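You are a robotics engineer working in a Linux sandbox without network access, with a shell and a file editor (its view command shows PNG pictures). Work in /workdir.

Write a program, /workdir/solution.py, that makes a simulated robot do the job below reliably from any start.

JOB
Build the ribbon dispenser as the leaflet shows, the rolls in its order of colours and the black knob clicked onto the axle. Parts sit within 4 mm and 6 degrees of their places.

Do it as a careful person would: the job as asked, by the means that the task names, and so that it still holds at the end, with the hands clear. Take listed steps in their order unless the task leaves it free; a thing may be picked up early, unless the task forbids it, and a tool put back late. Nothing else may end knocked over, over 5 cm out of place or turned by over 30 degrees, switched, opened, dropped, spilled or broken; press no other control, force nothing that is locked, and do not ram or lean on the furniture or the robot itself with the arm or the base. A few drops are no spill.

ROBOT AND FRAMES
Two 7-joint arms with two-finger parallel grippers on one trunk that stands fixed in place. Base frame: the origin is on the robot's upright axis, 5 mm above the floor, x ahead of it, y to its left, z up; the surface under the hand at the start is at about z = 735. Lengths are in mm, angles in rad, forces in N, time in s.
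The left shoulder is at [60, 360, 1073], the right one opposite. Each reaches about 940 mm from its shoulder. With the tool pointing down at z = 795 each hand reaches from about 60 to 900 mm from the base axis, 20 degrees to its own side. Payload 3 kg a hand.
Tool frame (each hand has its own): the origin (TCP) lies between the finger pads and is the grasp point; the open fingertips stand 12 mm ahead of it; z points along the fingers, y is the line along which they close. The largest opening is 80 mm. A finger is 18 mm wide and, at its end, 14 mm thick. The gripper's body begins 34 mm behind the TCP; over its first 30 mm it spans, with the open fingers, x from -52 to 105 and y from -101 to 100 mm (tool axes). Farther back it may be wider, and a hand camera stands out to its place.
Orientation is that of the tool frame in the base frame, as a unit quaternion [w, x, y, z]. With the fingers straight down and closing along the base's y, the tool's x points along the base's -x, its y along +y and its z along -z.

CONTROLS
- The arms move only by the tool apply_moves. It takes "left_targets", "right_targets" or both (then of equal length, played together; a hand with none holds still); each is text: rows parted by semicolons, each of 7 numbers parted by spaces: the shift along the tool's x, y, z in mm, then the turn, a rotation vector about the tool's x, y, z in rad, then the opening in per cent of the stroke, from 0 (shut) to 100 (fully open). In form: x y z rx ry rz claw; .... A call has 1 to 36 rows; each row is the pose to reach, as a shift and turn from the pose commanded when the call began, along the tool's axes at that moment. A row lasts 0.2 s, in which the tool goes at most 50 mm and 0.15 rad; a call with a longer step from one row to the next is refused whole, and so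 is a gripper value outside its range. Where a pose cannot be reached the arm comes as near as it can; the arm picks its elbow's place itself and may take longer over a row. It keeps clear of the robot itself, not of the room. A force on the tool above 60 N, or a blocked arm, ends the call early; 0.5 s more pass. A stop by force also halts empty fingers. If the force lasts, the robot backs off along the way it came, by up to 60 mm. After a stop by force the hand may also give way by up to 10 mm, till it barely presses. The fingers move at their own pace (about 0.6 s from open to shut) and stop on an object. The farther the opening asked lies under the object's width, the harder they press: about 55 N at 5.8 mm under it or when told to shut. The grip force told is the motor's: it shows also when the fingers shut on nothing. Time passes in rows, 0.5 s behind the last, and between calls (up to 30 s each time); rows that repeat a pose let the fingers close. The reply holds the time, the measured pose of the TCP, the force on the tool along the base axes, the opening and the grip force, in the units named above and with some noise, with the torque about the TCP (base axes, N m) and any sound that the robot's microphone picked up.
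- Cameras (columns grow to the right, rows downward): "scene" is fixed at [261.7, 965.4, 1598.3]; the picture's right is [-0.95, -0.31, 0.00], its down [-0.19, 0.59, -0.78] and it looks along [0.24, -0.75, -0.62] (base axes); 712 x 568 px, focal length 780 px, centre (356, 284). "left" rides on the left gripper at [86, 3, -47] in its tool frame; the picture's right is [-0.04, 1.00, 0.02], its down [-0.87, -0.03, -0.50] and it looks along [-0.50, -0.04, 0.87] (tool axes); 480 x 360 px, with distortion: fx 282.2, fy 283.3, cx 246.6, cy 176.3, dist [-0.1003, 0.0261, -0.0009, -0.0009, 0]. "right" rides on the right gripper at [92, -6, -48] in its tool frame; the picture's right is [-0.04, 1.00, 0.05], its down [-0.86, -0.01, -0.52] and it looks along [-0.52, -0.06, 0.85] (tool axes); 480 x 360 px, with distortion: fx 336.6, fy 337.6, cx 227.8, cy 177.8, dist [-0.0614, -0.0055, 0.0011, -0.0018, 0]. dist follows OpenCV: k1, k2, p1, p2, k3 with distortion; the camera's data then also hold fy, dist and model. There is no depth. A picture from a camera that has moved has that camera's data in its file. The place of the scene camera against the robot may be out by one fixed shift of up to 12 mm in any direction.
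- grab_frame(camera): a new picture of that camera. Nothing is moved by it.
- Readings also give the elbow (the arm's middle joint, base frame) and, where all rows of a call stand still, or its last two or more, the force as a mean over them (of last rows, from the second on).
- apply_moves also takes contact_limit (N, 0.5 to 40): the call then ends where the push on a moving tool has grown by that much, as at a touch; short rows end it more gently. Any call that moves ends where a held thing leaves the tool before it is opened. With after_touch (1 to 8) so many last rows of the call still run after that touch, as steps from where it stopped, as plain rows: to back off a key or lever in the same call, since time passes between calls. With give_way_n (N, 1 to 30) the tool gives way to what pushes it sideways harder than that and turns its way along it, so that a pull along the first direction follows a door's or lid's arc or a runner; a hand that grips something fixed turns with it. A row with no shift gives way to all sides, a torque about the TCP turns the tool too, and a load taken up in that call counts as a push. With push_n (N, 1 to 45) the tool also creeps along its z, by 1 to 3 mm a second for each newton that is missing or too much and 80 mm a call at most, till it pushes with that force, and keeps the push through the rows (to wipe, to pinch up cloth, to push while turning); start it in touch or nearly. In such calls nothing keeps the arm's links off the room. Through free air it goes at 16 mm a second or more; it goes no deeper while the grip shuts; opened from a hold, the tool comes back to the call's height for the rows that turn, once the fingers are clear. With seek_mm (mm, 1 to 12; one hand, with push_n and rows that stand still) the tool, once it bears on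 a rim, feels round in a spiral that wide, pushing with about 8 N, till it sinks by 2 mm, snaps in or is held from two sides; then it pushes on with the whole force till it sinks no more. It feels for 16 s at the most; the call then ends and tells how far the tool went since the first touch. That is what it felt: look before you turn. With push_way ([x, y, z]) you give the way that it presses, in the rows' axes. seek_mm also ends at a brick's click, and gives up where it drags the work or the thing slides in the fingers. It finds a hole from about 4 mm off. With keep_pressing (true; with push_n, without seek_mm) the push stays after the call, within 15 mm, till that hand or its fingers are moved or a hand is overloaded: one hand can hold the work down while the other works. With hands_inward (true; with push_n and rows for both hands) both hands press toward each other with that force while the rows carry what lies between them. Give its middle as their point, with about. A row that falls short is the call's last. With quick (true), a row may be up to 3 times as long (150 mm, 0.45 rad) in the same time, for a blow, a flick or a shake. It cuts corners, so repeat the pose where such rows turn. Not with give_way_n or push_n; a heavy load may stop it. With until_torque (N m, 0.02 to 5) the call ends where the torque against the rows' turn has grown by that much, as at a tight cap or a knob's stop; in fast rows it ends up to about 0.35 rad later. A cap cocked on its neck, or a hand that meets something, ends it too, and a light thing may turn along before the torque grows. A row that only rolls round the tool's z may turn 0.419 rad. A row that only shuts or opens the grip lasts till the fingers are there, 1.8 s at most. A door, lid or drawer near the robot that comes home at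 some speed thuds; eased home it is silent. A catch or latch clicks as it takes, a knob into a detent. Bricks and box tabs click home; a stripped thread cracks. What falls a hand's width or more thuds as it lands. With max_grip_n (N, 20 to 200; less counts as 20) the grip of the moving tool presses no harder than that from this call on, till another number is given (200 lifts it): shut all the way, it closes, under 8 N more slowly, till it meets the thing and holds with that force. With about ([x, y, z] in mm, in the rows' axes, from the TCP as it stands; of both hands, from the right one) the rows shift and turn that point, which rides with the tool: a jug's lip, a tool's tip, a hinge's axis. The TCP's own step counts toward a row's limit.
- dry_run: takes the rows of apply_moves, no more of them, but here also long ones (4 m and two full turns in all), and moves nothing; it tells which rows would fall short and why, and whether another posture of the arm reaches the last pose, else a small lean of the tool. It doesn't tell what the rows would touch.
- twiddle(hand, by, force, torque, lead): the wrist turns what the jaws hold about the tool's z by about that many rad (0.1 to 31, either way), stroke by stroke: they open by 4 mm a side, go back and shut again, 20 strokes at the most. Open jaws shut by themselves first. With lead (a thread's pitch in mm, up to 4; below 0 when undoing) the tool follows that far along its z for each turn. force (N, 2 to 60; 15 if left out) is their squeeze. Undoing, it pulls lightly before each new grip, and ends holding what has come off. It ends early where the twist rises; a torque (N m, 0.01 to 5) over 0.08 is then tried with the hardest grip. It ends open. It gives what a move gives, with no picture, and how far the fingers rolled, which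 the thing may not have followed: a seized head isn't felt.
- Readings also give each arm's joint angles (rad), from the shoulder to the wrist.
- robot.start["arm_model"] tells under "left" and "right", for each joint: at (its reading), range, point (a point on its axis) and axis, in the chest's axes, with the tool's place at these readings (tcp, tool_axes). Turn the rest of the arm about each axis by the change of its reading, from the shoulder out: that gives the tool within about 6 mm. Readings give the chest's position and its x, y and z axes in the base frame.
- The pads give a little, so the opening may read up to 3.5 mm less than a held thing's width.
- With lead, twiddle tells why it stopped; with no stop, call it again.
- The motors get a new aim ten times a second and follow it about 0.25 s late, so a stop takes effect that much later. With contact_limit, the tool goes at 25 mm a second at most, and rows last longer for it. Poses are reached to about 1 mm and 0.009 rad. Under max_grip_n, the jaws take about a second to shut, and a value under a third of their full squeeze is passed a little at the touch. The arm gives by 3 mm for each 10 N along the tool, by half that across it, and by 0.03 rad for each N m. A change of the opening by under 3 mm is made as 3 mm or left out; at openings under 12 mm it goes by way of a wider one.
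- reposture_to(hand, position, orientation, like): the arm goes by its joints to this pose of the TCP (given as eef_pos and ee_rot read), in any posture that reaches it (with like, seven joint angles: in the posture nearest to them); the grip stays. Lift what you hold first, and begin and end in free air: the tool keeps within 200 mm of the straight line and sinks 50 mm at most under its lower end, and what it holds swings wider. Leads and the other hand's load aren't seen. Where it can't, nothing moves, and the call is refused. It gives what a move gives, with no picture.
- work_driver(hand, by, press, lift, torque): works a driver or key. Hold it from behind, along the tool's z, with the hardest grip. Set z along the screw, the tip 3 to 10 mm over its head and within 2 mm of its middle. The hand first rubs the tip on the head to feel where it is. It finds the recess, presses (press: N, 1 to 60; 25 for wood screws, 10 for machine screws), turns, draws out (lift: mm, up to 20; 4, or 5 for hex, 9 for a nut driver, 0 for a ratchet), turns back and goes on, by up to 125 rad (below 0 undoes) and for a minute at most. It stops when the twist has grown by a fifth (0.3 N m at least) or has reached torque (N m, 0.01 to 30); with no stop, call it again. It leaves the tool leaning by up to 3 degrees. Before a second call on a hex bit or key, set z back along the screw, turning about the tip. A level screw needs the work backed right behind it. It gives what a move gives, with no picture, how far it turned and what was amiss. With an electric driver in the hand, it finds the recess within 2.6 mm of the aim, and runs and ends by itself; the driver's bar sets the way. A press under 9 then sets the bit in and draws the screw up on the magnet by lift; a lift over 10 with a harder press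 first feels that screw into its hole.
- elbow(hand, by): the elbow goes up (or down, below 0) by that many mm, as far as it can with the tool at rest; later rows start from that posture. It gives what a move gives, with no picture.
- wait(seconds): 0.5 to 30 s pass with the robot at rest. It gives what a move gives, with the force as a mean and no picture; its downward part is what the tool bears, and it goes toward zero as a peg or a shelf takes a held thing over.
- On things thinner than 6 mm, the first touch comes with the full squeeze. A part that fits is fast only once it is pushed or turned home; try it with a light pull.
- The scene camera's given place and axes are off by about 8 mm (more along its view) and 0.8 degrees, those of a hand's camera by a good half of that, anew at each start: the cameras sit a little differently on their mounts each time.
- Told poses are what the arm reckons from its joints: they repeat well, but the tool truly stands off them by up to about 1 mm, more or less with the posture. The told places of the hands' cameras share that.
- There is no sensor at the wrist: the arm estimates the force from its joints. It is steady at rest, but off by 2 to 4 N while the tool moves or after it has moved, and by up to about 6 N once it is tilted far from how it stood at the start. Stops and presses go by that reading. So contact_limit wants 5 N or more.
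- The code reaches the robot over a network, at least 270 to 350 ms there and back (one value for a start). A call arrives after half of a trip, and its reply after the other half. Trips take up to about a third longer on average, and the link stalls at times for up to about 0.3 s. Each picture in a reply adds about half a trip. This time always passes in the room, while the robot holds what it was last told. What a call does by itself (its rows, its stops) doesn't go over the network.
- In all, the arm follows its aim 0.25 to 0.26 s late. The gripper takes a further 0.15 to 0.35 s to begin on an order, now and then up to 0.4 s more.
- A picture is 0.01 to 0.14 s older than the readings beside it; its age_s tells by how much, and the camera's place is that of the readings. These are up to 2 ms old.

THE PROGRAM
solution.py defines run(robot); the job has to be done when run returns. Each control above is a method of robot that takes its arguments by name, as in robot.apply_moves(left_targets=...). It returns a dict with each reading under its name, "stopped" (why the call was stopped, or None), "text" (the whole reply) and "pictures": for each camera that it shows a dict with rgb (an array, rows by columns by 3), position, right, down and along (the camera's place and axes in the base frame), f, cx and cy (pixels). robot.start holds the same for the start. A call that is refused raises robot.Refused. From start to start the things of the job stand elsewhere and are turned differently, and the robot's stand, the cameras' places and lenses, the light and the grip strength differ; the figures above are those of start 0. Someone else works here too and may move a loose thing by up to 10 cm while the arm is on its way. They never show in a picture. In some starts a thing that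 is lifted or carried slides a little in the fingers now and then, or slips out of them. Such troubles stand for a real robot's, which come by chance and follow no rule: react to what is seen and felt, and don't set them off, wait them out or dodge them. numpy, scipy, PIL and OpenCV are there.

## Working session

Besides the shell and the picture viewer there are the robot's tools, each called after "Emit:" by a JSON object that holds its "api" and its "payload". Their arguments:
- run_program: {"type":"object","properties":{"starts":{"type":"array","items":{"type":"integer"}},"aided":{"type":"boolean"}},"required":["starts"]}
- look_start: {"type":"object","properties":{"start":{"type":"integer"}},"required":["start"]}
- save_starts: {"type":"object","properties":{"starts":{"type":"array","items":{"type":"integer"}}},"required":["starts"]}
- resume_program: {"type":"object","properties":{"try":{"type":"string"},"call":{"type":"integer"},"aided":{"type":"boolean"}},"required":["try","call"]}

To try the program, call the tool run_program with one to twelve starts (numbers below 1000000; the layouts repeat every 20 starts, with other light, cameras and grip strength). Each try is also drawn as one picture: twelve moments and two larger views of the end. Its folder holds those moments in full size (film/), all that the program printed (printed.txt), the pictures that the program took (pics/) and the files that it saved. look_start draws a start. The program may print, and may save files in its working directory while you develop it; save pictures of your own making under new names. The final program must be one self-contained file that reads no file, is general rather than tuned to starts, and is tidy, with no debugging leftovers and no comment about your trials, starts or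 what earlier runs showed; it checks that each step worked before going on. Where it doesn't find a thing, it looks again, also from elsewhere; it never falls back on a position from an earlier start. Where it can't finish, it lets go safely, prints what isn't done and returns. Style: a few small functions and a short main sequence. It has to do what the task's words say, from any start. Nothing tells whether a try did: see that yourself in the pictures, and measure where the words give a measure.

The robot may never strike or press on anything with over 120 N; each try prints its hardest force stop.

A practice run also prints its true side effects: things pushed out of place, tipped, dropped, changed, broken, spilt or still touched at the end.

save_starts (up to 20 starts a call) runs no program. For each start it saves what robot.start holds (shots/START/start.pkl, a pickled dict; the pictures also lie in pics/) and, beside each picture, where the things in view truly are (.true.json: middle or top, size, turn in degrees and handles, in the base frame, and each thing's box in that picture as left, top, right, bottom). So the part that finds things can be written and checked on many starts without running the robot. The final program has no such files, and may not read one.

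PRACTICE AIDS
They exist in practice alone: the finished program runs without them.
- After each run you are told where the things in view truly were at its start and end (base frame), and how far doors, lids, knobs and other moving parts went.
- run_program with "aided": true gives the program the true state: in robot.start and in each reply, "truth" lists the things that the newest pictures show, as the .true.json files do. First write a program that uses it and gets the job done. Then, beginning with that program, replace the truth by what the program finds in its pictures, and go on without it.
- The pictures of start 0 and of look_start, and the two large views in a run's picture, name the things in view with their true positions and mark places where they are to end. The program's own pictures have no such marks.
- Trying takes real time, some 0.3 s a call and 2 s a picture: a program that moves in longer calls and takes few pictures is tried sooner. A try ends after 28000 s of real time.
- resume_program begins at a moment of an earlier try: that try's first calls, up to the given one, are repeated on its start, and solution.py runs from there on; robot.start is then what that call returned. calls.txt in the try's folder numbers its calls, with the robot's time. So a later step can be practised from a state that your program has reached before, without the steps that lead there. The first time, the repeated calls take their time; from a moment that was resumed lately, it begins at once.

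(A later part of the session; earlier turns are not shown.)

```bash
cd /workdir && cat src/60_survey.py
```

```text
# ---------------------------------------------------------------- finding things

OVERVIEWS = ((450, 365, 1100, 5), (640, 365, 1060, 10), (640, 110, 1060, 10), (560, 60, 1060, -25), (450, 110, 1100, 5))
FAR_OFF, GIVING_WAY = 1000, 0.6
LIKELY, CERTAIN = 0.82, 1.06
ON_THE_GROUND = (0, 6, 6, 12)
OUT_OF_REACH = shift(1080, 0, MIDDLE[2]) @ turn(Z, -90)
BEYOND = Shape([box((-2000, 2000), (-6, 2000), (-500, 500))])
OVER_LEAFLET = Shape([box((-210, 210), (-96, 50), (-500, 500))])
VICINITY = Shape([box((-30, 30), (-30, 30), (-50, 50))])
PRINTED_ROLLS = np.linspace([(26.5, 208.5, 0), (26.5, 77.5, 0)], [(70.8, 198.7, 0), (71, 66.5, 0)], 6)


def sweep(bench, aside=0):
    """Pictures of the whole table from high above."""
    views = []
    bench.park(*bench.arms)
    for arm in bench.arms:
        for x, y, z, lean in () if bench.load(arm) else OVERVIEWS:
            arm.go(shift(x - aside / 2, y * arm.sign, z) @ aimed(arm.sign * aside * (y - 200) / 600, lean))
            views.append(bench.picture(arm))
        bench.park(arm)
    return views


def guess(bench, body, views, radius, rests, heights=ON_THE_GROUND, tried=()):
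    """Put a body where the views show it best within a radius, but not at a tried place; returns how well it shows."""
    count, random = int(np.clip(0.7 * radius ** 2 * len(rests), 3000, 150000)), np.random.default_rng(0)
    barred = bench.off_table * isinstance(body, Part) + [Body(VICINITY, shift(*place)) for place in tried]
    ground = Ground([] if isinstance(body, Base) else bench.besides(body), bench.table + min(heights), barred)
    seeds = np.array(rests)[random.integers(len(rests), size=count)]
    seeds[:, :3, :3] = Rotation.from_rotvec(random.uniform(0, 2 * np.pi, (count, 1)) * Z).as_matrix() @ seeds[:, :3, :3]
    seeds[:, :2, 3] = body.pose[:2, 3] + random.uniform(-radius, radius, (count, 2))
    seeds[:, 2, 3] = bench.table + random.choice(heights, count) - (seeds[:, 2, :3] @ body.shape.corners.T).min(1)
    seeds[:, 2, 3] -= ground.misfit(seeds, body.shape, 11)
    seeds[0] = body.pose
    for view in views:
        view.explain(bench.besides(body))
    locate(body, seeds, views, body.leeway, bench.things, ground)
    return body.support * body.score


def find(bench, body, views, radius, rests=(SAME,), heights=ON_THE_GROUND):
    """Search the views for a body within a radius of where it was thought to be; true if the match is sound."""
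    before = body.pose
    sound = guess(bench, body, views, radius, rests, heights) > 0.14 and body.support + body.score > LIKELY
    log("find", body, sound, radius, views)
    if not sound:
        body.pose = before
    elif body not in bench.things:
        bench.things.append(body)
    return sound


def find_fixture(bench, body, views, heights=(0,)):
    """Find one of the large things, looking again from elsewhere if need be."""
    for aside in (0, 60, 120):
        if find(bench, body, sweep(bench, aside) if aside else views, 300 + aside, heights=heights):
            return body
    raise Trouble(f"the {body.name} was not found")


def clearest(lines, views):
    """The line along which the views show an edge most clearly, or the first if they show none."""
    points, sums = np.array([carry(line, np.c_[-250:251:10] * X) for line in lines]), np.zeros((2, len(lines)))
    for view in views:
        pixels = view.project(points)
        at = view.index(pixels)
        edge = view.edge_maps[1][(direction_of(np.gradient(pixels, axis=1)), *at)]
        sums += (edge * view.usable[at]).sum(1), view.usable[at].sum(1)
    return lines[np.argmax(np.maximum(sums[0] / (sums[1] + 15), 0.4))]


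def find_table(bench, views):
    """Find the table's near edge, and its edge on each side well beyond the things; a wall is taken to stand there."""
    corners = np.vstack([thing.corners for thing in bench.things if thing is not bench.leaflet])

    def edge(places, angles, margin):
        lines = [shift(*place, bench.table) @ turn(Z, angle) for place in places for angle in angles]
        return clearest([line for line in lines if carry(inv(line), corners)[:, 1].max() < -margin] or lines[:1], views)

    front = edge([(x, 0) for x in range(200, 700, 3)], [90, *np.linspace(78, 102, 49)], 0)
    for arm in bench.arms:
        square = heading(front[:, 0]) - 90 * arm.sign + np.linspace(-1, 1, 5)
        arm.wall = edge([(750, y * arm.sign) for y in range(FAR_OFF, 480, -2)], square, 140)
    edges = bench.left.wall, bench.right.wall, front, OUT_OF_REACH
    log("edges", *[np.r_[line[:2, 3], heading(line[:, 0])] for line in edges[:3]])
    bench.off_table = [Body(BEYOND, line) for line in edges] + [Body(OVER_LEAFLET, bench.leaflet.pose, bench.leaflet)]


def measure_base(bench, views):
    """Find the base and the leaflet; the base tells the table's height, the kit's size and the cameras' errors."""
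    scale = 0.96
    rough = find_fixture(bench, Fixture("base", base_shape().scaled(scale), MIDDLE), views, range(-15, 25))
    bench.table, centre = rough.pose[2, 3], rough.pose[:3, 3]
    bench.leaflet = Fixture("leaflet", leaflet_shape(), MIDDLE + 300 * X)
    find_fixture(bench, bench.leaflet, views[3::5], (-12, -6, 0, 6))
    find_table(bench, views)
    views = [view for view in views if view.shows(centre)]
    for arm in bench.arms:
        views += bench.look_around(arm, centre, (-90, -30, 30, 90), 170, slant=42)
        views += bench.look_around(arm, centre, (80, 0, -80), 170, slant=15)
    scale *= calibrate(rough, views)
    if rough.support < 0.7:
        raise Trouble("the pictures of the base do not agree")
    with contextlib.suppress(Trouble):
        rough.pose = shift(z=feel_height(bench, rough.pose @ shift(0, -44 * scale, FLOOR_Z * scale))) @ rough.pose
        scale *= fit({rough: GROUNDED}, views, reaches=(4, 3, 3, 2, 2), calibrate=True)
    fit({rough: np.diag(NUDGED)}, bench.look_around(bench.nearest(centre), centre, (0,), 170))
    log("after feel", rough)
    if rough.support < 0.6:
        raise Trouble("the base was moved while it was measured")
    bench.base = bench.things[0] = Base(scale)
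    bench.base.pose, bench.table, bench.scale = rough.pose, rough.pose[2, 3], scale


def feel_height(bench, spot):
    """How much higher than it was seen a level spot lies, from a light touch of the shut fingers."""
    arm = bench.nearest(spot[:3, 3])
    tool = min((spot @ shift(z=FINGERTIP) @ aimed(yaw) for yaw in (-90, 90)), key=arm.strain)
    bench.park(arm.other)
    hover(bench, arm, tool)
    rises = []
    for limit in (6, 7, 9):
        arm.opening = 0
        arm.move(shift(z=8) @ tool, stride=0.4, contact_limit=TOUCH)
        touched = not arm.move(shift(z=-8) @ tool, stride=0.03, contact_limit=limit)
        rise = arm.pose[2, 3] - tool[2, 3] - GIVING_WAY
        arm.move(bench.above(tool))
        arm.opening = STROKE
        log("felt", rise)
        if touched and (abs(rise) < 3.5 or any(abs(rise - earlier) < 0.6 for earlier in rises)):
            return rise
        rises.append(rise)
    raise Trouble("the base was not felt where it was seen")


def survey(bench):
    """Find the things on the table; returns the parts in the order in which the leaflet adds them."""
    bench.things, bench.table = [], MIDDLE[2]
    for arm in bench.arms:
        arm.camera.error, arm.missed = np.zeros(6), []
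    views = sweep(bench)
    measure_base(bench, views)
    scale = bench.scale
    bench.boards = [find_fixture(bench, Fixture("board", shape.scaled(scale), MIDDLE + 300 * side * Y), views)
                    for shape, side in ((roll_board_shape(), 1), (parts_board_shape(), -1))]
    find_table(bench, views)
    rolls = [Roll(scale, colour, pocket) for pocket, colour in enumerate(read_leaflet(bench, views))]
    cheeks, rest = [Cheek(scale, end) for end in BOTH], [Axle(scale), Knob(scale), Rail(scale)]
    for board, parts in zip(bench.boards, (rolls, rest[::-1] + cheeks)):
        find_on_board(bench, board, parts, views)
    return cheeks + rolls[::-1] + rest


def find_on_board(bench, board, parts, views):
    centre = board.pose[:3, 3]
    views = [view for view in views if view.shows(centre)][:2]
    for yaws in ((-60, 0, 60), (-110, -30, 30, 110)):
        missing = [part for part in parts if part not in bench.things]
        close = bench.look_around(bench.nearest(centre), centre, yaws, 290) if missing else []
        for part in missing:
            part.holder, part.offset = board, SAME
            if find(bench, part, close + views, 230, part.rests[:1]):
                part.settle(bench.relief(part))


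def read_leaflet(bench, views):
    """The colours of the rolls from left to right, once two close pictures agree on them."""
    fit({bench.leaflet: LOOSE}, views)
    orders = []
    for arm, slant in itertools.chain(zip(bench.arms, (0, 0)), zip(bench.arms, (0.4, -0.4))):
        sheet = bench.leaflet.pose @ SHEET
        bench.park(arm.other)
        view = bench.look(arm, carry(sheet, (50, 160, 0)), [slant * sheet[:3, 0] - sheet[:3, 2]], 270)
        orders.append(printed_order(view, sheet))
        if orders.count(orders[-1]) > 1:
            return orders[-1]
    raise Trouble("the leaflet's order of colours could not be read")


def printed_order(view, sheet):
    readings = []
    for du, dv in itertools.product(range(-3, 4), (-2, 0, 2)):
        pixels = np.float32(view.project(carry(sheet @ shift(du, dv), PRINTED_ROLLS)))
        hue = cv2.cvtColor(cv2.remap(view.image, pixels, None, cv2.INTER_LINEAR), cv2.COLOR_RGB2HSV)[..., 0]
        misfit = np.transpose([np.minimum(hue_match(hue, name), 60).sum(1) for name in HUES])
        pockets, colours = linear_sum_assignment(misfit)
        readings.append((misfit[pockets, colours].sum(), list(colours)))
    return min(readings)[1]
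```

```bash
cd /workdir && cat src/50_arm.py
```

```text
# ---------------------------------------------------------------- arms

STROKE = 80.0
HOME_X, HOME_Y = 410, 365
ROW_MM, ROW_DEGREES, MOST_ROWS = 42.0, 7.5, 23
JOINT_BULGE = 125
HAND_EXTREMES = np.array([(x, y, z, 1) for x, y in ((110, 0), (-60, 0), (0, 103), (0, -103)) for z in (-35, -230)])


class Trouble(Exception):
    """A step did not work."""


class NoWay(Trouble):
    """No move was found for a step."""


class Linkage:
    """An arm's joints. Told to move the tool, the arm turns them as little as it can."""

    weights = np.repeat([1, 300], 3)

    def __init__(self, model, chest):
        self.at, self.range = np.array(model["at"]), np.transpose(model["range"])
        self.points, self.axes = carry(chest, model["point"]), unit(model["axis"] @ chest[:3, :3].T)
        self.tool = chest @ frame(np.transpose(model["tool_axes"]), model["tcp"])

    def state(self, joints):
        """The tool's pose, the elbow's place, and how each joint shifts and turns the tool."""
        link, points, axes = SAME, [], []
        turns = Rotation.from_rotvec(self.axes * (joints - self.at)[:, None]).as_matrix()
        for point, axis, turned in zip(self.points, self.axes, turns):
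            link = link @ frame(turned, point - turned @ point)
            points.append(carry(link, point))
            axes.append(link[:3, :3] @ axis)
        tool = link @ self.tool
        effects = np.hstack([np.cross(axes, tool[:3, 3] - points) @ tool[:3, :3], axes @ tool[:3, :3]])
        return tool, points[3], effects * self.weights

    def swing(self, joints):
        """The motion of the joints that leaves the tool at rest."""
        return np.linalg.svd(self.state(joints)[2])[0][:, -1]

    def step(self, joints, effects, short):
        """Joint angles that make up for some of what the tool is short by; a joint at its end does not help."""
        for _ in range(2):
            step = effects @ np.linalg.solve(effects.T @ effects + 400 * np.eye(6), short)
            moved = np.clip(joints + step / max(1, 10 * np.abs(step).max()), *self.range)
            effects = effects * (moved != joints)[:, None]
        return moved

    def elbows(self, joints, poses):
        """The elbow's place at each of the poses that the tool goes through."""
        tool, elbow, effects = self.state(joints)
        for pose in poses:
            for _ in range(30):
                short = between(tool, pose) * self.weights
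                if np.linalg.norm(short) < 0.7:
                    break
                joints = self.step(joints, effects, short)
                tool, elbow, effects = self.state(joints)
            yield elbow


class Arm:
    def __init__(self, robot, side):
        self.robot, self.side, self.other = robot, side, None
        self.sign = 1 if side == "left" else -1
        chest = frame(np.transpose(robot.start["chest axes"]), robot.start["chest position"])
        self.linkage = Linkage(robot.start["arm_model"][side], chest)
        self.shoulder = self.linkage.points[1]
        self.home = shift(HOME_X, HOME_Y * self.sign, 1100) @ aimed(0, 5)
        self.porch = shift(140, -30 * self.sign) @ self.home
        self.posture = [-0.25 * self.sign, -0.6, 0.22 * self.sign, 2.55, 0.12 * self.sign, 1.3, -0.12 * self.sign]
        self.wall, self.missed, self.snaps = turn(Z, 90 - 90 * self.sign) @ shift(y=620), [], 0
        self.read(robot.start)
        self.aim, self.opening = self.pose, STROKE
        self.camera = Camera(inv(self.pose) @ told_pose(robot.start["pictures"][side]))

    def read(self, reply):
        w, x, y, z = reply[self.side + "_ee_rot"]
        self.pose = frame(Rotation.from_quat([x, y, z, w]).as_matrix(), reply[self.side + "_eef_pos"])
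        self.width, self.elbow, self.reply = reply[self.side + "_grip_width"], reply[self.side + "_elbow"], reply
        self.joints = np.array(reply[self.side + "_joint angles"], float)
        self.snaps += "snap" in reply.get("text", "")

    @property
    def twisted(self):
        """Whether the upper arm has turned round or the wrist is bent backward."""
        return abs(self.joints[2]) > 1.3 or self.joints[5] < 0.1

    def hand(self, margin=0):
        return Body(hand_shape(round(self.width), margin), self.pose)

    def wrist(self, poses):
        """The wrist's place, its bearing from the shoulder, and its roll off the middle of its range."""
        across, closing, along, place = np.moveaxis(poses[..., :3, :], -1, 0)
        flange = place - 207 * along
        forearm = unit((flange - self.shoulder) * [1, 1, 0]) - 0.45 * Z
        offset = unit(np.cross(along, np.cross(forearm, along)))
        roll = np.degrees(np.arctan2(-(offset * closing).sum(-1), -(offset * across).sum(-1))) + 45 * self.sign
        return flange - 88 * offset, heading(forearm), (roll + 180) % 360 - 180

    def underside(self, poses):
        """The lowest point of the wrist's housing, which dips as the axis of its joint tilts."""
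        place = self.wrist(poses)[0]
        axis = unit(np.cross(poses[..., :3, 2], place - poses[..., :3, 3]))
        return place - (72 + 75 * np.abs(axis[..., 2:])) * Z

    def room(self, points):
        """How far points are from the wall on this arm's side."""
        return -carry(inv(self.wall), points)[..., 1]

    def cramp(self, poses, reach):
        """How nearly the wrist is folded back to its end, and how far the elbow swings out, at a reach to the wrist."""
        along, ahead, distance = poses[..., :3, 2], unit(reach * [1, 1, 0]), np.linalg.norm(reach, axis=-1)
        slope = np.arcsin(-reach[..., 2] / distance) + np.arccos(np.minimum(distance / 786 + 60.6 / distance, 1))
        fold = slope - np.arctan2(-along[..., 2], (along * ahead).sum(-1))
        inward = self.sign * np.cross(along, ahead)[..., 2]
        swing = (55 + 400 * np.clip(inward, 0, 0.35)) * ramp(distance, 380, 320)
        return ramp(fold, 0.15, 0.4) * ramp(np.abs(inward), 0.3, 0.15), swing

    def strain(self, poses):
        """How awkward poses are for this arm; infinite where they are out of its reach."""
        place, _, roll = self.wrist(poses)
        reach = place - self.shoulder
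        distance, (folded, swing) = np.linalg.norm(reach, axis=-1), self.cramp(poses, reach)
        strain = 3 * ramp(distance, 660, 718) + 3 * ramp(distance, 310, 235) + 3 * ramp(np.abs(roll), 100, 160)
        room, elbow_room = self.room(place), self.room(self.shoulder + 0.3 * reach) - swing
        strain += 2 * ramp(room - JOINT_BULGE, 75, 15) + 4 * ramp(elbow_room - JOINT_BULGE, 50, -30) + 20 * folded
        beyond = (distance > 718) | (distance < 235) | (np.abs(roll) > 160) | (room < JOINT_BULGE + 15)
        extremes = np.swapaxes(poses[..., :3, :] @ HAND_EXTREMES.T, -1, -2)
        at_other_home = (extremes[..., 0] < HOME_X + 115) & (self.sign * extremes[..., 1] < 150 - HOME_Y)
        beyond |= (at_other_home | (self.room(extremes) < 15)).any(-1)
        for missed in self.missed:
            beyond |= np.all(np.linalg.norm(poses - missed, axis=-2) < [0.15, 0.15, 0.15, 40], axis=-1)
        return np.where(beyond, np.inf, strain)

    def coordinates(self, pose):
        """Place, swing and spin of a pose; straight lines in these keep the wrist within its range."""
        axis = np.cross(-Z, pose[:3, 2])
        swing = unit(axis) * np.arctan2(np.linalg.norm(axis), -pose[2, 2])
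        spin = heading(Rotation.from_rotvec(-swing).apply(-pose[:3, 0]))
        _, bearing, roll = self.wrist(pose)
        spin += 360 * round((bearing + roll - 45 * self.sign - spin) / 360)
        return np.r_[pose[:3, 3], swing, spin]

    def way(self, targets, stride):
        """Poses, a row apart, that lead through the targets."""
        poses, stops = [], [self.coordinates(pose) for pose in (self.aim, *targets)]
        for a, b in zip(stops, stops[1:]):
            degrees = np.degrees(np.linalg.norm((b - a)[3:6])) + abs((b - a)[6])
            count = int(max(np.linalg.norm((b - a)[:3]) / ROW_MM, degrees / ROW_DEGREES) / stride) + 1
            poses += [twist(c[:6]) @ aimed(c[6]) for c in np.linspace(a, b, count + 1)[1:]]
        return poses

    def rows(self, poses):
        rows = np.array([[*between(self.aim, pose), 100 * self.opening / STROKE] for pose in poses])
        for before, spin in zip(rows[:, 3:6], rows[1:, 3:6]):
            if np.linalg.norm(spin - before) > np.pi:
                spin -= 2 * np.pi * unit(spin)
        return {self.side + "_targets": "; ".join(" ".join("%.5f" % v for v in row) for row in rows)}

    def reaches(self, *targets):
        try:
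            return "every row is in reach" in self.robot.dry_run(**self.rows(self.way(targets, 7)))["text"]
        except self.robot.Refused:
            return False

    def send(self, poses, **options):
        """Play rows; true if all of them ran. A stop leaves both arms aimed at where they are."""
        reply, self.aim = self.robot.apply_moves(**self.rows(poses), **options), poses[-1]
        whole = not reply["stopped"] and "out of reach" not in reply["text"]
        for arm in (self, self.other):
            arm.read(reply)
            arm.aim = arm.aim if whole else arm.pose
        return whole

    def move(self, *targets, stride=1.0, **options):
        """Go through the targets as far as the elbow keeps off the wall; true if nothing stopped the arm."""
        poses = self.way(targets, stride)
        while poses:
            if stride == 1 and not options:
                self.tuck_in(poses)
            if self.room(self.elbow) < JOINT_BULGE + 10:
                self.read(self.robot.elbow(hand=self.side, by=60))
            count = int(np.clip((self.room(self.elbow) - JOINT_BULGE) / (14 * stride), 1, MOST_ROWS))
            now, *ahead = self.foresee(self.joints, poses[:count])
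            count = (np.minimum.accumulate(ahead) > min(JOINT_BULGE, now - 1)).sum()
            if not count or not self.send(poses[:count], **options):
                return False
            del poses[:count]
        return True

    def go(self, *targets, **options):
        self.move(*targets, **options)
        self.verify(targets[-1])

    def verify(self, pose):
        if max(gap(pose, self.pose)) > 3.5:
            self.aim = self.pose
            raise Trouble(f"the {self.side} arm fell short ({self.reply['stopped'] or 'no stop was told'})")

    def grip(self, opening):
        self.opening = float(np.clip(opening, 0, STROKE))
        self.send([self.aim] * 2)

    def reposture(self, pose, joints):
        """Go to a pose by the joints, in the posture nearest to the given one."""
        orientation = np.roll(Rotation.from_matrix(pose[:3, :3]).as_quat(), 1).tolist()
        with contextlib.suppress(self.robot.Refused):
            self.read(self.robot.reposture_to(hand=self.side, position=pose[:3, 3].tolist(),
                                              orientation=orientation, like=joints))
            self.aim = self.pose if self.reply["stopped"] else pose

    def foresee(self, joints, poses):
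        """The room that the elbow has now and will have at each of the poses, starting in a posture."""
        return self.room(list(self.linkage.elbows(joints, [self.aim, *poses])))

    def tuck_in(self, poses):
        """Swing the elbow aside if it would come near the wall along poses; true if it will then keep off it."""
        for _ in range(4):
            if self.foresee(self.joints, poses).min() > JOINT_BULGE + 50:
                return True
            postures = self.joints + np.outer([0, 0.3, -0.3, 0.7, -0.7], self.linkage.swing(self.joints))
            rooms = [min(*self.foresee(joints, poses), JOINT_BULGE + 90) for joints in postures]
            if max(rooms) < rooms[0] + 5:
                break
            log("   tuck", self.side, np.array(rooms), self.joints, self.aim[:3, 3])
            self.reposture(self.aim, postures[np.argmax(rooms)].tolist())
        return max(rooms) > JOINT_BULGE + 10
```

```bash
cd /workdir && cat src/65_track.py src/70_plan.py
```

```text
# ---------------------------------------------------------------- keeping track of parts

# By how much a body may have moved: lying, along the room's axes; held, along the tool's.
NUDGED, PUSHED = (3, 3, 0.02, 2e-4, 2e-4, 0.03), (10, 10, 0.02, 2e-4, 2e-4, 0.1)
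FIRM, SLID = (0.15, 0.15, 0.15, 0.003, 0.003, 0.003), (6, 0.1, 10, 0.002, 0.25, 0.002)


def follow(bench, body, views):
    """Fit a body near its supposed pose, or farther off if that is clearly better; false if it does not show."""
    before = body.pose
    pivot, near, far = (body.holder.pose, FIRM, SLID) if body.held else (shift(*before[:3, 3]), NUDGED, PUSHED)
    axes, origin = np.split((inv(before) @ pivot)[:3], [3], axis=1)
    about_pivot = np.block([[axes, np.cross(origin, axes, axis=0)], [0 * axes, axes]])
    spread = np.linspace(0.1, 1.2, 3000)[:, None] * far
    moves = np.array([twist(six) for six in np.random.default_rng(0).normal(0, spread)])
    locate(body, pivot @ moves @ inv(pivot) @ before, views, about_pivot * far, bench.things)
    least = 0.55 if body is bench.base else 0.4
    doubt = 0.1 + 0.15 * body.held * ramp(gap(pivot, body.pose @ inv(before) @ pivot)[0], 10, 25)
    trials = [(least, before), (body.support - doubt if body.support > 0.6 else 0, body.pose)]
    body.pose = before
    fit({body: about_pivot * near}, views, bench.things)
    log("   follow", body, trials[1][0], between(before, trials[1][1]))
    borne_out, pose = max(*trials, (body.support, body.pose), key=lambda trial: trial[0])
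    body.pose = before @ twist(between(before, pose) * [1, 1, 1, not body.round, 1, 1])
    return borne_out > least


def at_seat(bench, part, short):
    """The pose of a part that is so many mm short of its seat."""
    return bench.base.pose @ shift(*(-short * part.way_in)) @ part.seat


def shortfall(bench, part):
    return -between(at_seat(bench, part, 0), part.pose)[:3] @ part.way_in


def entered(bench, part):
    short = shortfall(bench, part)
    return part is not bench.base and abs(short) < part.lead and gap(at_seat(bench, part, short), part.pose)[0] < 10


def inspect(bench, part):
    """Look whether a part sits in its place, or else how far short of it; false if it is not in the dispenser."""
    shorts = np.unique(np.maximum(shortfall(bench, part) + np.arange(-16, 17, 4), 0))
    point, trials = carry(at_seat(bench, part, np.median(shorts)), part.landmark), []
    part.pass_to(bench.base)
    views = bench.look_around(bench.nearest(point), point, (-40, 40), 170, bench.besides(part))
    if not follow(bench, bench.base, views):
        raise Trouble("the base is not where it was seen")
    for short, leeway, favour in [(0, np.diag(FIRM) * 2, 0.1), *[(short, LOOSE / 4, 0) for short in shorts]]:
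        part.pose = at_seat(bench, part, short)
        fit({part: leeway}, views, bench.things, (4, 3, 2, 2))
        trials.append((part.support + favour - max(short - shorts[0], 0) / 200, part.pose))
    borne_out, part.pose = max(trials, key=lambda trial: trial[0])
    off = between(part.seat, part.offset) * [1, 1, 1, not part.round, 1, 1]
    log("check", part, bench.base.support, off, [round(float(t[0]), 2) for t in trials], views)
    seated = borne_out > 0.55 and np.linalg.norm(off[:3]) < 3.5 and np.degrees(np.linalg.norm(off[3:])) < 5.5
    part.offset, part.done = part.seat if seated else part.offset, seated and not part.needs_snap
    return borne_out > 0.55


def seek(bench, part):
    """Look closely at a part: where it was thought to be first, then farther and farther off while in doubt."""
    def certain_from(distance, radius):
        spot = np.r_[carry(part.pose, 0.4 * part.landmark)[:2], bench.table + 25]
        views = bench.look_around(bench.nearest(spot), spot, (-75, 0, 75), distance, bench.besides(part))
        for board in bench.boards:
            if np.linalg.norm(board.pose[:3, 3] - spot) < 200:
                follow(bench, board, views)
        sound = find(bench, part, views, radius, postures)
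        matches.append((sound * (part.support + part.score - 0.04 * len(matches)), part.pose))
        return matches[-1][0] > CERTAIN

    def glimpsed_within(radius):
        part.pose, tried = matches[0][1], [pose[:3, 3] for _, pose in matches]
        return guess(bench, part, sweep(bench, radius / 9), radius, postures, tried=tried) > 0.02

    postures, matches = (*part.rests * 3, *part.leanings), []
    part.pass_to(None)
    if not certain_from(180, 25):
        for radius in (0, 250, 450, 700):
            with contextlib.suppress(Trouble):
                if (not radius or glimpsed_within(radius)) and certain_from(290, 60 if radius else 150):
                    break
        merit, part.pose = max(matches, key=lambda match: match[0])
        if not merit:
            raise Trouble(f"the {part.name} was not found")
        certain_from(180, 25)
    if isinstance(part, Knob) and hole_is_behind(bench, part):
        part.pose = part.pose @ HALF_TURN
    part.settle(bench.relief(part))


def hole_is_behind(bench, knob):
    """Look at one end of the knob; true if its hole is at the other end than supposed."""
    axis, centre = knob.pose[:3, 0], knob.pose[:3, 3]
    view = bench.look(bench.nearest(centre), centre, [e * axis - 1.1 * Z for e in BOTH], past=bench.besides(knob))
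    end = np.sign((view.pose[:3, 3] - centre) @ axis)
    rings = [carry(knob.pose @ spin, bench.scale * np.array([(8.5 * end, 2, 0), (8.5 * end, 7, 0)])) for spin in SPINS]
    middle, around = view.image.mean(2)[view.index(view.project(rings))].T
    log("   hole", end, unit(view.pose[:3, 3] - centre) @ axis, middle.min() / np.median(around))
    return (middle.min() < 0.6 * np.median(around)) != (end > 0)


def find_again(bench, part):
    if not part.held and not (entered(bench, part) and inspect(bench, part)):
        seek(bench, part)


def take_stock(bench):
    """Look over the whole table, and find anew whatever is no longer where it was."""
    views = sweep(bench)
    for thing in bench.things:
        if not thing.held and thing is not bench.base and support(thing, views, bench.things) < 0.3:
            with contextlib.suppress(Trouble):
                find_again(bench, thing) if isinstance(thing, Part) else find_fixture(bench, thing, views)


# ---------------------------------------------------------------- choosing grasps and places

REGRASP, SAFE_INLAND = 12.0, 115.0
LANE = np.float32([(x, y, 20) for x in range(-170, 350, 6) for y in range(-45, 46, 9)])


def effort(arm, relief, tools, width):
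    """What it costs an arm to open or close its hand at each of these poses; infinite where it cannot."""
    lean, tilt = np.degrees(np.arccos(-0.9999 * tools[..., 2, 2])), np.abs(tools[..., 2, 1])
    cost = np.where((lean < 53) & (tilt < 0.55), (lean / 35) ** 2 + 25 * tilt, np.inf)
    cost[cost > cost.min(-1, keepdims=True) + 3] = np.inf
    fair = tools[cost < np.inf]
    room = relief.vast.gaps(SAME[None], arm.underside(fair))[0]
    cost[cost < np.inf] += arm.strain(fair) + np.where(room > 0, 3 * ramp(room, 30, 0), np.inf)
    for ground, penalty in ((relief, np.inf), (relief.roomy, 2), (relief.wide, 1)):
        cost[cost < np.inf] += np.where(ground.clears(tools[cost < np.inf], hand_points(width), 0.4), 0, penalty)
    return cost


def holds(bench, relief, part, poses, grips):
    """For each arm, grasp and pose of a part: the least effort, and the twin of the pose that gives it."""
    alike = poses[..., None, :, :] @ np.array(part.twins)
    costs = np.array([[effort(arm, relief, alike @ grasp, width) + cost for grasp, width, cost in grips]
                      for arm in bench.arms])
    return costs.min(-1), np.array(part.twins)[costs.argmin(-1)]


def inland(bench, points):
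    """How far points lie within the ground between the things on the table and the edges seen beside them."""
    known = [body.corners for body in (bench.base, bench.leaflet, *bench.boards)]
    for arm, board in zip(bench.arms, bench.boards):
        if abs(arm.wall[1, 3]) < FAR_OFF:
            known.append(carry(arm.wall, carry(inv(arm.wall), board.corners) * X))
    lines = ConvexHull(np.vstack(known)[:, :2]).equations
    return -(points[..., :2] @ lines[:, :2].T + lines[:, 2]).max(-1)


def peril(bench, poses):
    """The cost of working so near the table's edge that a part which slips may roll off."""
    return (np.maximum(SAFE_INLAND - inland(bench, poses[..., :3, 3]), 0) / 45) ** 2


def free_places(bench, part, relief, turns, step):
    """Poses in which a part would lie on level ground with room around it."""
    grid = np.mgrid[420:850:step, -450:451:step, 0:1].reshape(3, -1).T
    grid, places = grid[inland(bench, grid) > 25], []
    for pose in turns:
        poses = np.array([shift(*point) for point in grid]) @ pose
        flat = np.float32(carry(pose, part.points[::3]) * [1, 1, 0] @ pose[:3, :3])
        low, high = -relief.gaps(poses, flat).max(1), -relief.wide.gaps(poses, flat).min(1)
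        poses[:, 2, 3] = high - carry(pose, part.shape.corners)[:, 2].min()
        within = inland(bench, grid[:, None] + carry(pose, flat[::3])).min(1) > 0
        places += list(poses[within & (high - low < 0.5)])
    return np.reshape(places, (-1, 4, 4))


def stopovers(bench, part, relief):
    """Places to put a part down for a new grasp; first as it will lie there, then tilted either way."""
    turns = [turn(Z, yaw) @ rest for yaw in range(0, 360, 30) for rest in part.rests
             if yaw == 0 or not (part.round and abs(rest[2, 0]) > 0.9)]
    lying = free_places(bench, part, relief, turns, 50)
    if len(lying) < 15 * len(turns):
        lying = free_places(bench, part, relief, turns, 25)
    costs = np.hypot(lying[:, 0, 3] - 550, lying[:, 1, 3] / 2) / 50 + peril(bench, lying)
    lying = lying[np.argsort(costs, kind="stable")[:30 * len(turns)]]
    stops = np.array([lying @ turn(Y, tilt) for tilt in dict.fromkeys((0, -part.tipping, part.tipping))])
    lowest = (stops[..., 2, :3] @ part.shape.corners.T).min(-1)
    stops[..., 2, 3] += lowest[0] - lowest
    return stops


Move = collections.namedtuple("Move", "arm start end width offset lies")


def plan(bench, part, path, arms):
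    """The next move toward having a part in one of the arms, held so that it can follow a path.

    The move ends at the end of the path, or else at a stopover, and then tells how the part lies there.
    """
    relief, held = bench.relief(part), part.held
    grips = part.grasps + [(inv(part.offset), part.width, 0)] if held else part.grasps
    costs, twins = holds(bench, relief, part, np.array([part.pose, *path]), grips)
    if held:
        costs[..., 0] = np.inf
        costs[bench.arms.index(part.holder), -1, 0] = 0
    onward = finish = costs[..., 1:].max(2) + [[0 if arm in arms else np.inf] for arm in bench.arms]
    if np.isinf(costs[..., 0] + finish).all():
        stops = stopovers(bench, part, relief)
        there, turned = holds(bench, relief, part, stops, grips)
        visits = 1 + sum(np.linalg.norm(stops[..., :3, 3] - stay, axis=-1) < 40 for stay in part.stays)
        for _ in range(3):
            via = there + REGRASP * visits + peril(bench, stops) + (there[:, :, 0] + onward[..., None]).min((0, 1))
            via[:, :, 1:] += 1
            onward = np.minimum(finish, via.min((2, 3), initial=np.inf))
    choice = cheapest(costs[..., 0] + onward, part)
    arm, (grasp, width, _) = bench.arms[choice[0]], grips[choice[1]]
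    start = part.pose @ twins[choice][0] @ grasp
    if finish[choice] < np.inf:
        grasp = twins[choice][-1] @ grasp
        return Move(arm, start, path[-1] @ grasp, width, inv(grasp), None)
    stop = cheapest(via[choice], part)
    grasp = turned[choice][stop] @ grasp
    return Move(arm, start, stops[stop] @ grasp, width, inv(grasp), stops[0, stop[1]])


def cheapest(costs, part):
    if np.isinf(costs).all():
        raise NoWay(f"no way was found to take the {part.name}")
    return np.unravel_index(np.argmin(costs), costs.shape)


def hindrance(bench, relief, part, pose):
    """The least effort with which a part can be taken at a pose."""
    return holds(bench, relief, part, pose[None], part.grasps)[0].min()


def tracks(bench, relief, part, yaws):
    """Clear ways for a part to slide, never toward the table's edge: start, length and the hindrance at the end."""
    centre = part.pose[:3, 3]
    for yaw, length in itertools.product(yaws, (35, 70)):
        track = shift(*centre[:2], part.corners[:, 2].min()) @ turn(Z, yaw)
        slid = np.array([track @ shift(x) @ inv(track) @ part.pose for x in range(5, length + 1, 5)])
        inward = inland(bench, slid[-1, :3, 3]) > 25 or track[:3, 0] @ (MIDDLE - centre) > length / 2
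        if inward and relief.lean.clears(slid, part.points, -2.5).all():
            yield track, length, max(hindrance(bench, relief, part, pose) for pose in slid[-2:])


def strokes(bench, relief, part):
    """How a fingertip can shift a part: cost, start and length. It pushes along an axis or drags on its top.

    Where sliding would not free the part, a push high up on a broad side is preferred, which lays it on another face;
    the last resort is to drag it away from the base.
    """
    height = np.ptp(part.corners[:, 2])
    axes = np.vstack([e * (part.pose @ twin)[:3, :3].T for twin in part.twins[::3] for e in BOTH])
    for track, length, then in tracks(bench, relief, part, np.unique(heading(axes[np.abs(axes[:, 2]) < 0.5]).round())):
        rear = carry(inv(track), part.corners)[:, 0].min() - 22
        for rise in np.arange(2, height - 3, 4):
            yield min(then + rise / 4, 200 - rear - rise), track @ shift(rear, 0, rise), length + 10
    if height < 14 or isinstance(part, Knob):
        yaws = heading(part.pose[:3, 0]) + np.arange(0, 360, 180 if part.round and abs(part.pose[2, 0]) < 0.5 else 30)
        for track, length, then in tracks(bench, relief, part, yaws):
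            yield min(then + 4, 400 + bench.base.depth(carry(track, length * X))), track @ shift(z=height - 2.2), length


def pushes(bench, part):
    """Ways to shift a part with the shut fingers, best held square to the way: cost, arm and the tool's path."""
    relief, angles = bench.relief(part), list(itertools.product(range(0, 360, 15), (0, -20, 20, 35)))
    turns, askew = [aimed(*pair) for pair in angles], np.array([3 * bool(spin % 90) for spin, _ in angles])
    stances = np.array([shift(z=-carry(pose, hand_shape(0).corners)[:, 2].min()) @ pose for pose in turns])
    for (cost, start, length), arm in itertools.product(strokes(bench, relief, part), bench.arms):
        paths = np.array([start @ shift(x) for x in np.linspace(0, length, 6)]) @ stances[:, None]
        costs = effort(arm, relief, paths[:, :, None], 0).max((1, 2)) + askew
        yield cost + length / 35 + costs.min(), arm, paths[costs.argmin()]


def in_the_lane(bench, part, poses):
    """Whether a part would lie where the axle and the knob are brought to the base, for each of many poses."""
    local = inv(bench.base.pose) @ poses
    x, y, z = (local[:, k, :3] @ part.points.T + local[:, k, 3:] for k in range(3))
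    return ((x > LANE[0, 0]) & (x < LANE[-1, 0] - 20) & (np.abs(y) < 35) & (z > LANE[0, 2])).any(1)


def building_site(bench):
    """Where the base faces the robot, well off the table's edge, in reach of both hands and with room at its ends."""
    base, relief, leaflet = bench.base, bench.relief(bench.base), Relief([bench.leaflet], bench.table)
    sites = free_places(bench, base, relief, [turn(Z, yaw) for yaw in range(-130, -49, 5)], 10)
    cost = np.abs(heading(sites[:, :3, 0]) + 90) / 15 + np.abs(sites[:, 0, 3] - 630) / 70 + peril(bench, sites)
    cost += 4 * ~relief.clears(sites, LANE) + ~relief.grown(35).clears(sites, base.points, -1)
    for arm, stations, spin in zip(bench.arms, ((-130, -100), range(105, 306, 40)), (0, 180)):
        far_end = sites[:, :3, 3] + 60 * arm.sign * sites[:, :3, 0]
        cost += (np.maximum(np.linalg.norm((far_end - arm.shoulder)[:, :2], axis=1) - 700, 0) / 50) ** 2
        tools = sites[:, None, None] @ np.array([[shift(x, 0, 42) @ aimed(spin, -25)] for x in stations])
        cost += np.minimum(effort(arm, leaflet, tools, 22).max((1, 2)), 30)
    return sites[np.argmin(cost)] if len(sites) else base.pose
```

```bash
cd /workdir && cat src/80_hand.py src/90_steps.py
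```

```text
# ---------------------------------------------------------------- handling parts

TOUCH, CREEP = 11, 0.04


def hover(bench, arm, *path):
    bench.travel(arm, bench.above(shift(z=55) @ path[0]), *path)


def lower(arm, pose, further=0):
    """Go down to a pose or a little further, slowly over the last stretch; a touch ends it."""
    if arm.move(shift(z=8) @ pose, contact_limit=TOUCH):
        arm.move(shift(z=-further) @ pose, stride=CREEP, contact_limit=TOUCH)


def way_out(bench, part):
    """The shift that draws a part out of the dispenser, if it is in there."""
    depth = part.lead - shortfall(bench, part) if entered(bench, part) else 0
    return shift(*(bench.base.pose[:3, :3] @ part.way_in * -depth))


def pick(bench, part, move):
    """Look at a part once more from above, then take it and lift it."""
    arm, expected = move.arm, part.pose
    arm.opening = STROKE
    hover(bench, arm, move.start)
    views = [bench.picture(arm)]
    if part.holder:
        follow(bench, part.holder, views)
    there = follow(bench, part, views)
    tool, arm.opening = part.pose @ inv(expected) @ move.start, move.width + PLAY
    log("pick", part, gap(move.start, tool))
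    if not there or max(gap(move.start, tool)) > 5:
        raise Trouble(f"the {part.name} is not where it was seen")
    arm.go(shift(z=50) @ tool)
    arm.missed.append(tool)
    lower(arm, tool)
    arm.verify(tool)
    off_centre, out = twist(between(tool, arm.pose) * [1, 0, 1, 0, 1, 0]), way_out(bench, part) @ tool
    arm.grip(0)
    if abs(arm.width - move.width) > 4:
        raise Trouble(f"the fingers did not close on the {part.name}")
    arm.missed.pop()
    part.holder, part.offset, part.width = arm, inv(off_centre) @ move.offset, round(arm.width)
    arm.go(out, shift(z=30) @ out, stride=0.2)


def release(arm, part):
    part.pass_to(None)
    arm.grip(arm.width + PLAY)
    arm.move(shift(z=40) @ arm.aim, stride=0.3)
    arm.opening = STROKE


def side_views(bench, arm, part):
    """The other hand's pictures of a free end of a held part."""
    other, grip, views = arm.other, arm.pose[:3, 3], []
    end = max(part.corners, key=lambda c: np.linalg.norm(c - grip) - 1.2 * np.linalg.norm((c - other.shoulder)[:2]))
    for directions in part.watched:
        with contextlib.suppress(Trouble):
            views.append(bench.look(other, 0.7 * end + 0.3 * part.pose[:3, 3], directions @ part.pose[:3, :3].T,
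                                    past=[arm.hand(), *bench.besides(part)]))
    return views


def grip_holds(bench, arm, part, views):
    """Measure how a part sits in the fingers now; true if it has not slid far."""
    if abs(arm.width - part.width) > 2.5:
        raise Trouble(f"the {part.name} has slipped in the fingers")
    if isinstance(part, Knob):  # the fingers hide too much of it
        log("grip", part, arm.width)
        return True
    before = part.pose
    in_doubt = not follow(bench, part, views) or max(gap(before, part.pose)) > 1.5
    log("grip", part, between(before, part.pose), len(views), arm.width)
    if in_doubt and len(views) == 1:
        part.pose = before
        follow(bench, part, views + side_views(bench, arm, part))
        bench.park(arm.other)
        log("grip2", part, between(before, part.pose))
    return max(gap(before, part.pose)) < 4


def fetch(bench, part, path, arms):
    """Bring a part above the start of a path, held by one of the arms so that it can follow it; returns that arm."""
    if part.holder in bench.boards:
        seek(bench, part)
    for _ in range(10):
        move = part.move = plan(bench, part, path, arms)
        log("plan", part.name, move)
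        arm = move.arm
        bench.park(arm.other)
        if part.held:
            part.offset = move.offset
        else:
            pick(bench, part, move)
        hover(bench, arm, path[0] @ inv(move.offset) if move.lies is None else move.end, move.end)
        if grip_holds(bench, arm, part, [bench.picture(arm)]):
            if move.lies is None:
                return arm
            lay_down(bench, arm, part, move)
    raise Trouble(f"the {part.name} could not be turned into the right grasp")


def lay_down(bench, arm, part, move):
    lower(arm, move.end, 1)
    release(arm, part)
    part.pose, part.stays = move.lies, (*part.stays, move.lies[:3, 3])
    seek(bench, part)


def set_aside(bench, arm, part):
    """Put a part down on a free spot by touch, tilted just as it hangs in the fingers."""
    relief, turns = bench.relief(part), [turn(Z, yaw) @ frame(part.pose[:3, :3]) for yaw in range(-90, 91, 30)]
    places = free_places(bench, part, relief.grown(15), turns, 25)
    tools = places @ inv(part.offset)
    costs = (effort(arm, relief, shift(z=8) @ tools[:, None], part.width)[:, 0] + 20 * in_the_lane(bench, part, places)
             + np.linalg.norm(tools[:, :3, 3] - MIDDLE, axis=1) / 100 - 4 * tools[:, :3, 1] @ arm.pose[:3, 1])
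    tool = tools[cheapest(costs, part)]
    bench.park(arm.other)
    hover(bench, arm, tool)
    lower(arm, tool, 10)
    release(arm, part)


def nudge(bench, part):
    """Shift a part along the ground with the shut fingers, to where they can get round it."""
    costs, arms, paths = zip(*pushes(bench, part), (np.inf, None, None))
    choice, = cheapest(np.array(costs), part)
    arm, (start, *_, end) = arms[choice], paths[choice]
    log("nudge", part, start[:3, 3], end[:3, 3])
    bench.park(arm.other)
    arm.opening = 0
    hover(bench, arm, start, end)
    lower(arm, start)
    arm.verify(start)
    arm.move(end, stride=0.1, contact_limit=TOUCH)
    arm.move(bench.above(arm.aim), stride=0.3)
    arm.opening, part.pose = STROKE, end @ inv(start) @ part.pose
    seek(bench, part)


def withdraw(bench, arm):
    """Lift a hand out from among the things; it keeps only what it is known to hold."""
    if bench.load(arm) and arm.width < 2.5:
        bench.load(arm).pass_to(None)
    if bench.load(arm):
        arm.move(way_out(bench, bench.load(arm)) @ arm.aim, stride=0.2)
    else:
        arm.grip(arm.width + 8)
    arm.move(bench.above(arm.aim), stride=0.3)
    if not bench.load(arm):
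        arm.opening = STROKE


# ---------------------------------------------------------------- the leaflet's steps

AXLE_SHORT = 15.0
TRIES = 7
HARDEST_SQUEEZE = 52


def line_up(bench, part, arms, short=0):
    """Fetch a part and hold it just before its way in, measured against the base; returns the arm."""
    for _ in range(3):
        path = [at_seat(bench, part, off) for off in np.linspace(part.lead, short, 2 + int(part.lead / 20))]
        arm, before = fetch(bench, part, path, arms), bench.base.pose
        arm.go(at_seat(bench, part, part.lead + 3) @ inv(part.offset), contact_limit=TOUCH)
        views = [bench.picture(arm)]
        if part.snug or support(bench.base, views, bench.things) < 0.5:
            views += side_views(bench, arm, part)
        there = follow(bench, bench.base, views)
        log("sight", bench.base, between(before, bench.base.pose))
        if not there or max(gap(before, bench.base.pose)) > 6:
            raise Trouble("the base is not where it was seen")
        if len(views) == 1 or grip_holds(bench, arm, part, views):
            return arm
    raise Trouble(f"the {part.name} keeps sliding in the fingers")


def steer(bench, arm, part, steps):
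    """Take a held part gently through poses given against its seat, making up for the sag at its leading end."""
    tip = carry(part.offset, part.way_in * (part.shape.corners @ part.way_in).max())
    sag = (carry(arm.aim, tip) - carry(arm.pose, tip)) @ bench.base.pose[:3, :3] * (part.way_in == 0)
    seat = at_seat(bench, part, 0) @ shift(*sag)
    arm.move(*[seat @ step @ inv(part.offset) for step in steps], stride=0.07, contact_limit=TOUCH)


def goes_in(bench, arm, part, steps):
    """Steer a part through the steps; false if it bears on a rim instead, and then it is drawn back."""
    steer(bench, arm, part, steps[:1])
    log("   at", between(at_seat(bench, part, 0), part.pose))
    steer(bench, arm, part, steps)
    follow(bench, bench.base, [bench.picture(each) for each in bench.arms if gap(each.aim, each.home)[0] > 5])
    log("in", between(at_seat(bench, part, 0), part.pose), bench.base)
    caught = shortfall(bench, part) + steps[-1][:3, 3] @ part.way_in < part.caught
    if not caught:
        arm.move(shift(*(bench.base.pose[:3, :3] @ part.way_in * -10)) @ arm.aim, stride=0.1)
    return caught


def feed(bench, arm, part, steps):
    """Get a part through the steps, if need be a little to one side of them."""
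    if not any(goes_in(bench, arm, part, aside @ steps) for aside in part.asides):
        raise Trouble(f"the {part.name} did not go in")


def confirm(bench, part):
    inspect(bench, part)
    if not part.done:
        raise Trouble(f"the {part.name} is not home")


def set_out(bench, base):
    """Stand the base with its lettering toward the robot, where both hands can work on it."""
    site = building_site(bench)
    arm = fetch(bench, base, [site], bench.arms)
    lower(arm, site @ inv(base.offset), 2)
    release(arm, base)
    seek(bench, base)
    if max(gap(site, base.pose)) > 12:
        raise Trouble("the base does not stand where it was put")
    base.done = True


def put_in(bench, part):
    """Lower a cheek into its slot, a roll into its pocket or the rail onto the pins."""
    arm = line_up(bench, part, bench.arms)
    feed(bench, arm, part, part.entry)
    release(arm, part)
    confirm(bench, part)


def make_way(bench, part):
    """Lay a part elsewhere because it is in the lane of the axle."""
    set_aside(bench, fetch(bench, part, [shift(z=40) @ part.pose], bench.arms), part)
    part.stays = (part.pose[:3, 3],)
    seek(bench, part)


def thread(bench, axle):
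    """Push the axle through the cheeks and rolls while the left camera watches the base."""
    if not entered(bench, axle) or shortfall(bench, axle) > AXLE_SHORT + 4:
        arm, base = line_up(bench, axle, [bench.right], AXLE_SHORT), bench.base
        bench.look(bench.left, carry(base.pose, (-70, 0, 20)), [base.pose[:3, 0] - Z])
        for start, end in ((axle.lead, axle.lead - 25), (32, AXLE_SHORT)):
            feed(bench, arm, axle, [shift(start), shift(end)])
        release(arm, axle)
    with backing(bench, bench.right, axle):
        follow(bench, bench.base, [bench.picture(arm) for arm in bench.arms])
    confirm(bench, axle)


@contextlib.contextmanager
def backing(bench, arm, part):
    """Push the axle or the knob lightly home with the tip of the shut fingers, and stay behind it meanwhile."""
    rear = turn(Z, heading(part.way_in)) @ shift((part.shape.corners @ part.way_in).min())
    stances = np.array([rear @ aimed(0, lean) @ shift(9, 0, -10) for lean in (-30, -25, -20)])
    path = np.array([at_seat(bench, part, short) for short in (shortfall(bench, part) + 12, -1)])
    costs = effort(arm, bench.relief(part), (path @ stances[:, None])[:, :, None], 0).max((1, 2))
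    start, end = path @ stances[cheapest(costs + np.arange(len(stances)), part)]
    arm.opening = 0
    hover(bench, arm, start, end)
    arm.go(start, contact_limit=TOUCH)
    arm.move(end, stride=0.07, contact_limit=TOUCH)
    log("backed", costs)
    part.holder, part.offset = bench.base, part.seat
    yield
    arm.go(start, shift(z=50) @ start, stride=0.3)
    arm.opening = STROKE


def squeeze(bench, knob, snaps):
    """Move the hands toward each other along the axle, step by step, until the knob has snapped on."""
    left, right = bench.arms
    way, starts = bench.base.pose[:3, 0], (left.aim, right.aim)

    def advance(distance):
        goal = shift(*(-distance * way)) @ starts[1]
        whole = left.send([shift(*(distance * way)) @ starts[0]] * 2, **right.rows([goal] * 2))
        right.read(left.reply)
        right.aim = goal if whole else right.pose
        log("   squeeze", distance, left.reply["left_wrist_force"], left.reply["right_wrist_force"], between(at_seat(bench, knob, 0), knob.pose), left.snaps)
        return whole and abs(left.reply["left_wrist_force"] @ way) < HARDEST_SQUEEZE

    for distance in np.arange(1.5, 26, 1.5):
        if left.snaps > snaps or not advance(distance):
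            break
    knob.needs_snap = left.snaps == snaps
    advance(0)


def press_on(bench, knob, axle):
    """Press the knob onto the axle's tip while the right hand holds against the axle's head."""
    arm = line_up(bench, knob, [bench.left], 2)
    snaps = arm.snaps
    for aside in (SAME, *knob.asides):
        with backing(bench, bench.right, axle):
            if goes_in(bench, arm, knob, aside @ knob.entry):
                squeeze(bench, knob, snaps)
                return release(arm, knob)
    raise Trouble("the knob did not go on")


def click_on(bench, knob):
    """Put the knob on the axle, or squeeze it again if it sits there and has not snapped."""
    axle, = [thing for thing in bench.things if isinstance(thing, Axle)]
    if knob.held or not entered(bench, knob):
        press_on(bench, knob, axle)
    elif knob.needs_snap:
        with backing(bench, bench.right, axle), backing(bench, bench.left, knob):
            squeeze(bench, knob, bench.left.snaps)
    confirm(bench, knob)


STEPS = {Base: set_out, Cheek: put_in, Roll: put_in, Axle: thread, Knob: click_on, Rail: put_in}


def recover(bench, part, thorough):
    """After a step has failed: get the hands clear and find out anew how things lie.

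    A thorough recovery also puts the part down, looks over the whole table and rules out the last move.
    """
    for arm in bench.arms:
        withdraw(bench, arm)
    if part.held and (thorough or abs(part.holder.width - part.width) > 2.5):
        set_aside(bench, part.holder, part)
    find_again(bench, bench.base)
    if thorough:
        take_stock(bench)
        if part.move:
            part.move.arm.missed.append(part.move.end)
    if part is not bench.base:
        find_again(bench, part)
    for _ in range(3):
        if not part.holder and np.isinf(hindrance(bench, bench.relief(part), part, part.pose)):
            nudge(bench, part)


def next_step(bench, part, *later):
    """The step for the first of the missing parts, unless a later part has to make way for it."""
    for other in later if isinstance(part, Axle) and not part.held else ():
        if not other.stays and in_the_lane(bench, other, other.pose[None]):
            return make_way, other
    return STEPS[type(part)], part


def build(bench, parts):
    """Do the first step that is not yet done, until all are; after one that failed, look first how things lie."""
    failures, failed = collections.Counter(), None
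    while missing := [part for part in parts if not part.done]:
        step, part = next_step(bench, *missing)
        try:
            if failed:
                recover(bench, failed, thorough=failures[failed] % 2 == 0)
            else:
                bench.park(*bench.arms)
                checkpoint(bench)
                step(bench, part)
                bench.left.missed, bench.right.missed = [], []
            failed = None
        except (Trouble, bench.robot.Refused) as trouble:
            log("TROUBLE", trouble)
            failed = failed or part
            if isinstance(trouble, NoWay):
                bench.left.missed, bench.right.missed, failed.move = [], [], None
            failures[failed] += 1
            if failures[failed] == TRIES:
                raise
            print(f"Trying again, as {trouble}.")


def stand_clear(bench):
    """Put down whatever the hands still hold and take them home."""
    for arm in bench.arms:
        with contextlib.suppress(Trouble, bench.robot.Refused):
            withdraw(bench, arm)
            if bench.load(arm):
                set_aside(bench, arm, bench.load(arm))
            bench.park(arm)


def persist(step, bench):
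    for _ in range(2):
        with contextlib.suppress(Trouble, bench.robot.Refused):
            return step(bench)
        log("TROUBLE in survey")
    return step(bench)


def run(robot):
    bench, parts = Bench(robot), []
    try:
        parts = persist(survey, bench)
        build(bench, [bench.base, *parts])
        print("The ribbon dispenser is built.")
    except (Trouble, robot.Refused) as trouble:
        missing = ", ".join(part.name for part in parts if not part.done) or "all parts"
        print(f"Not finished, as {trouble}. Not in place: {missing}.")
    finally:
        stand_clear(bench)
```

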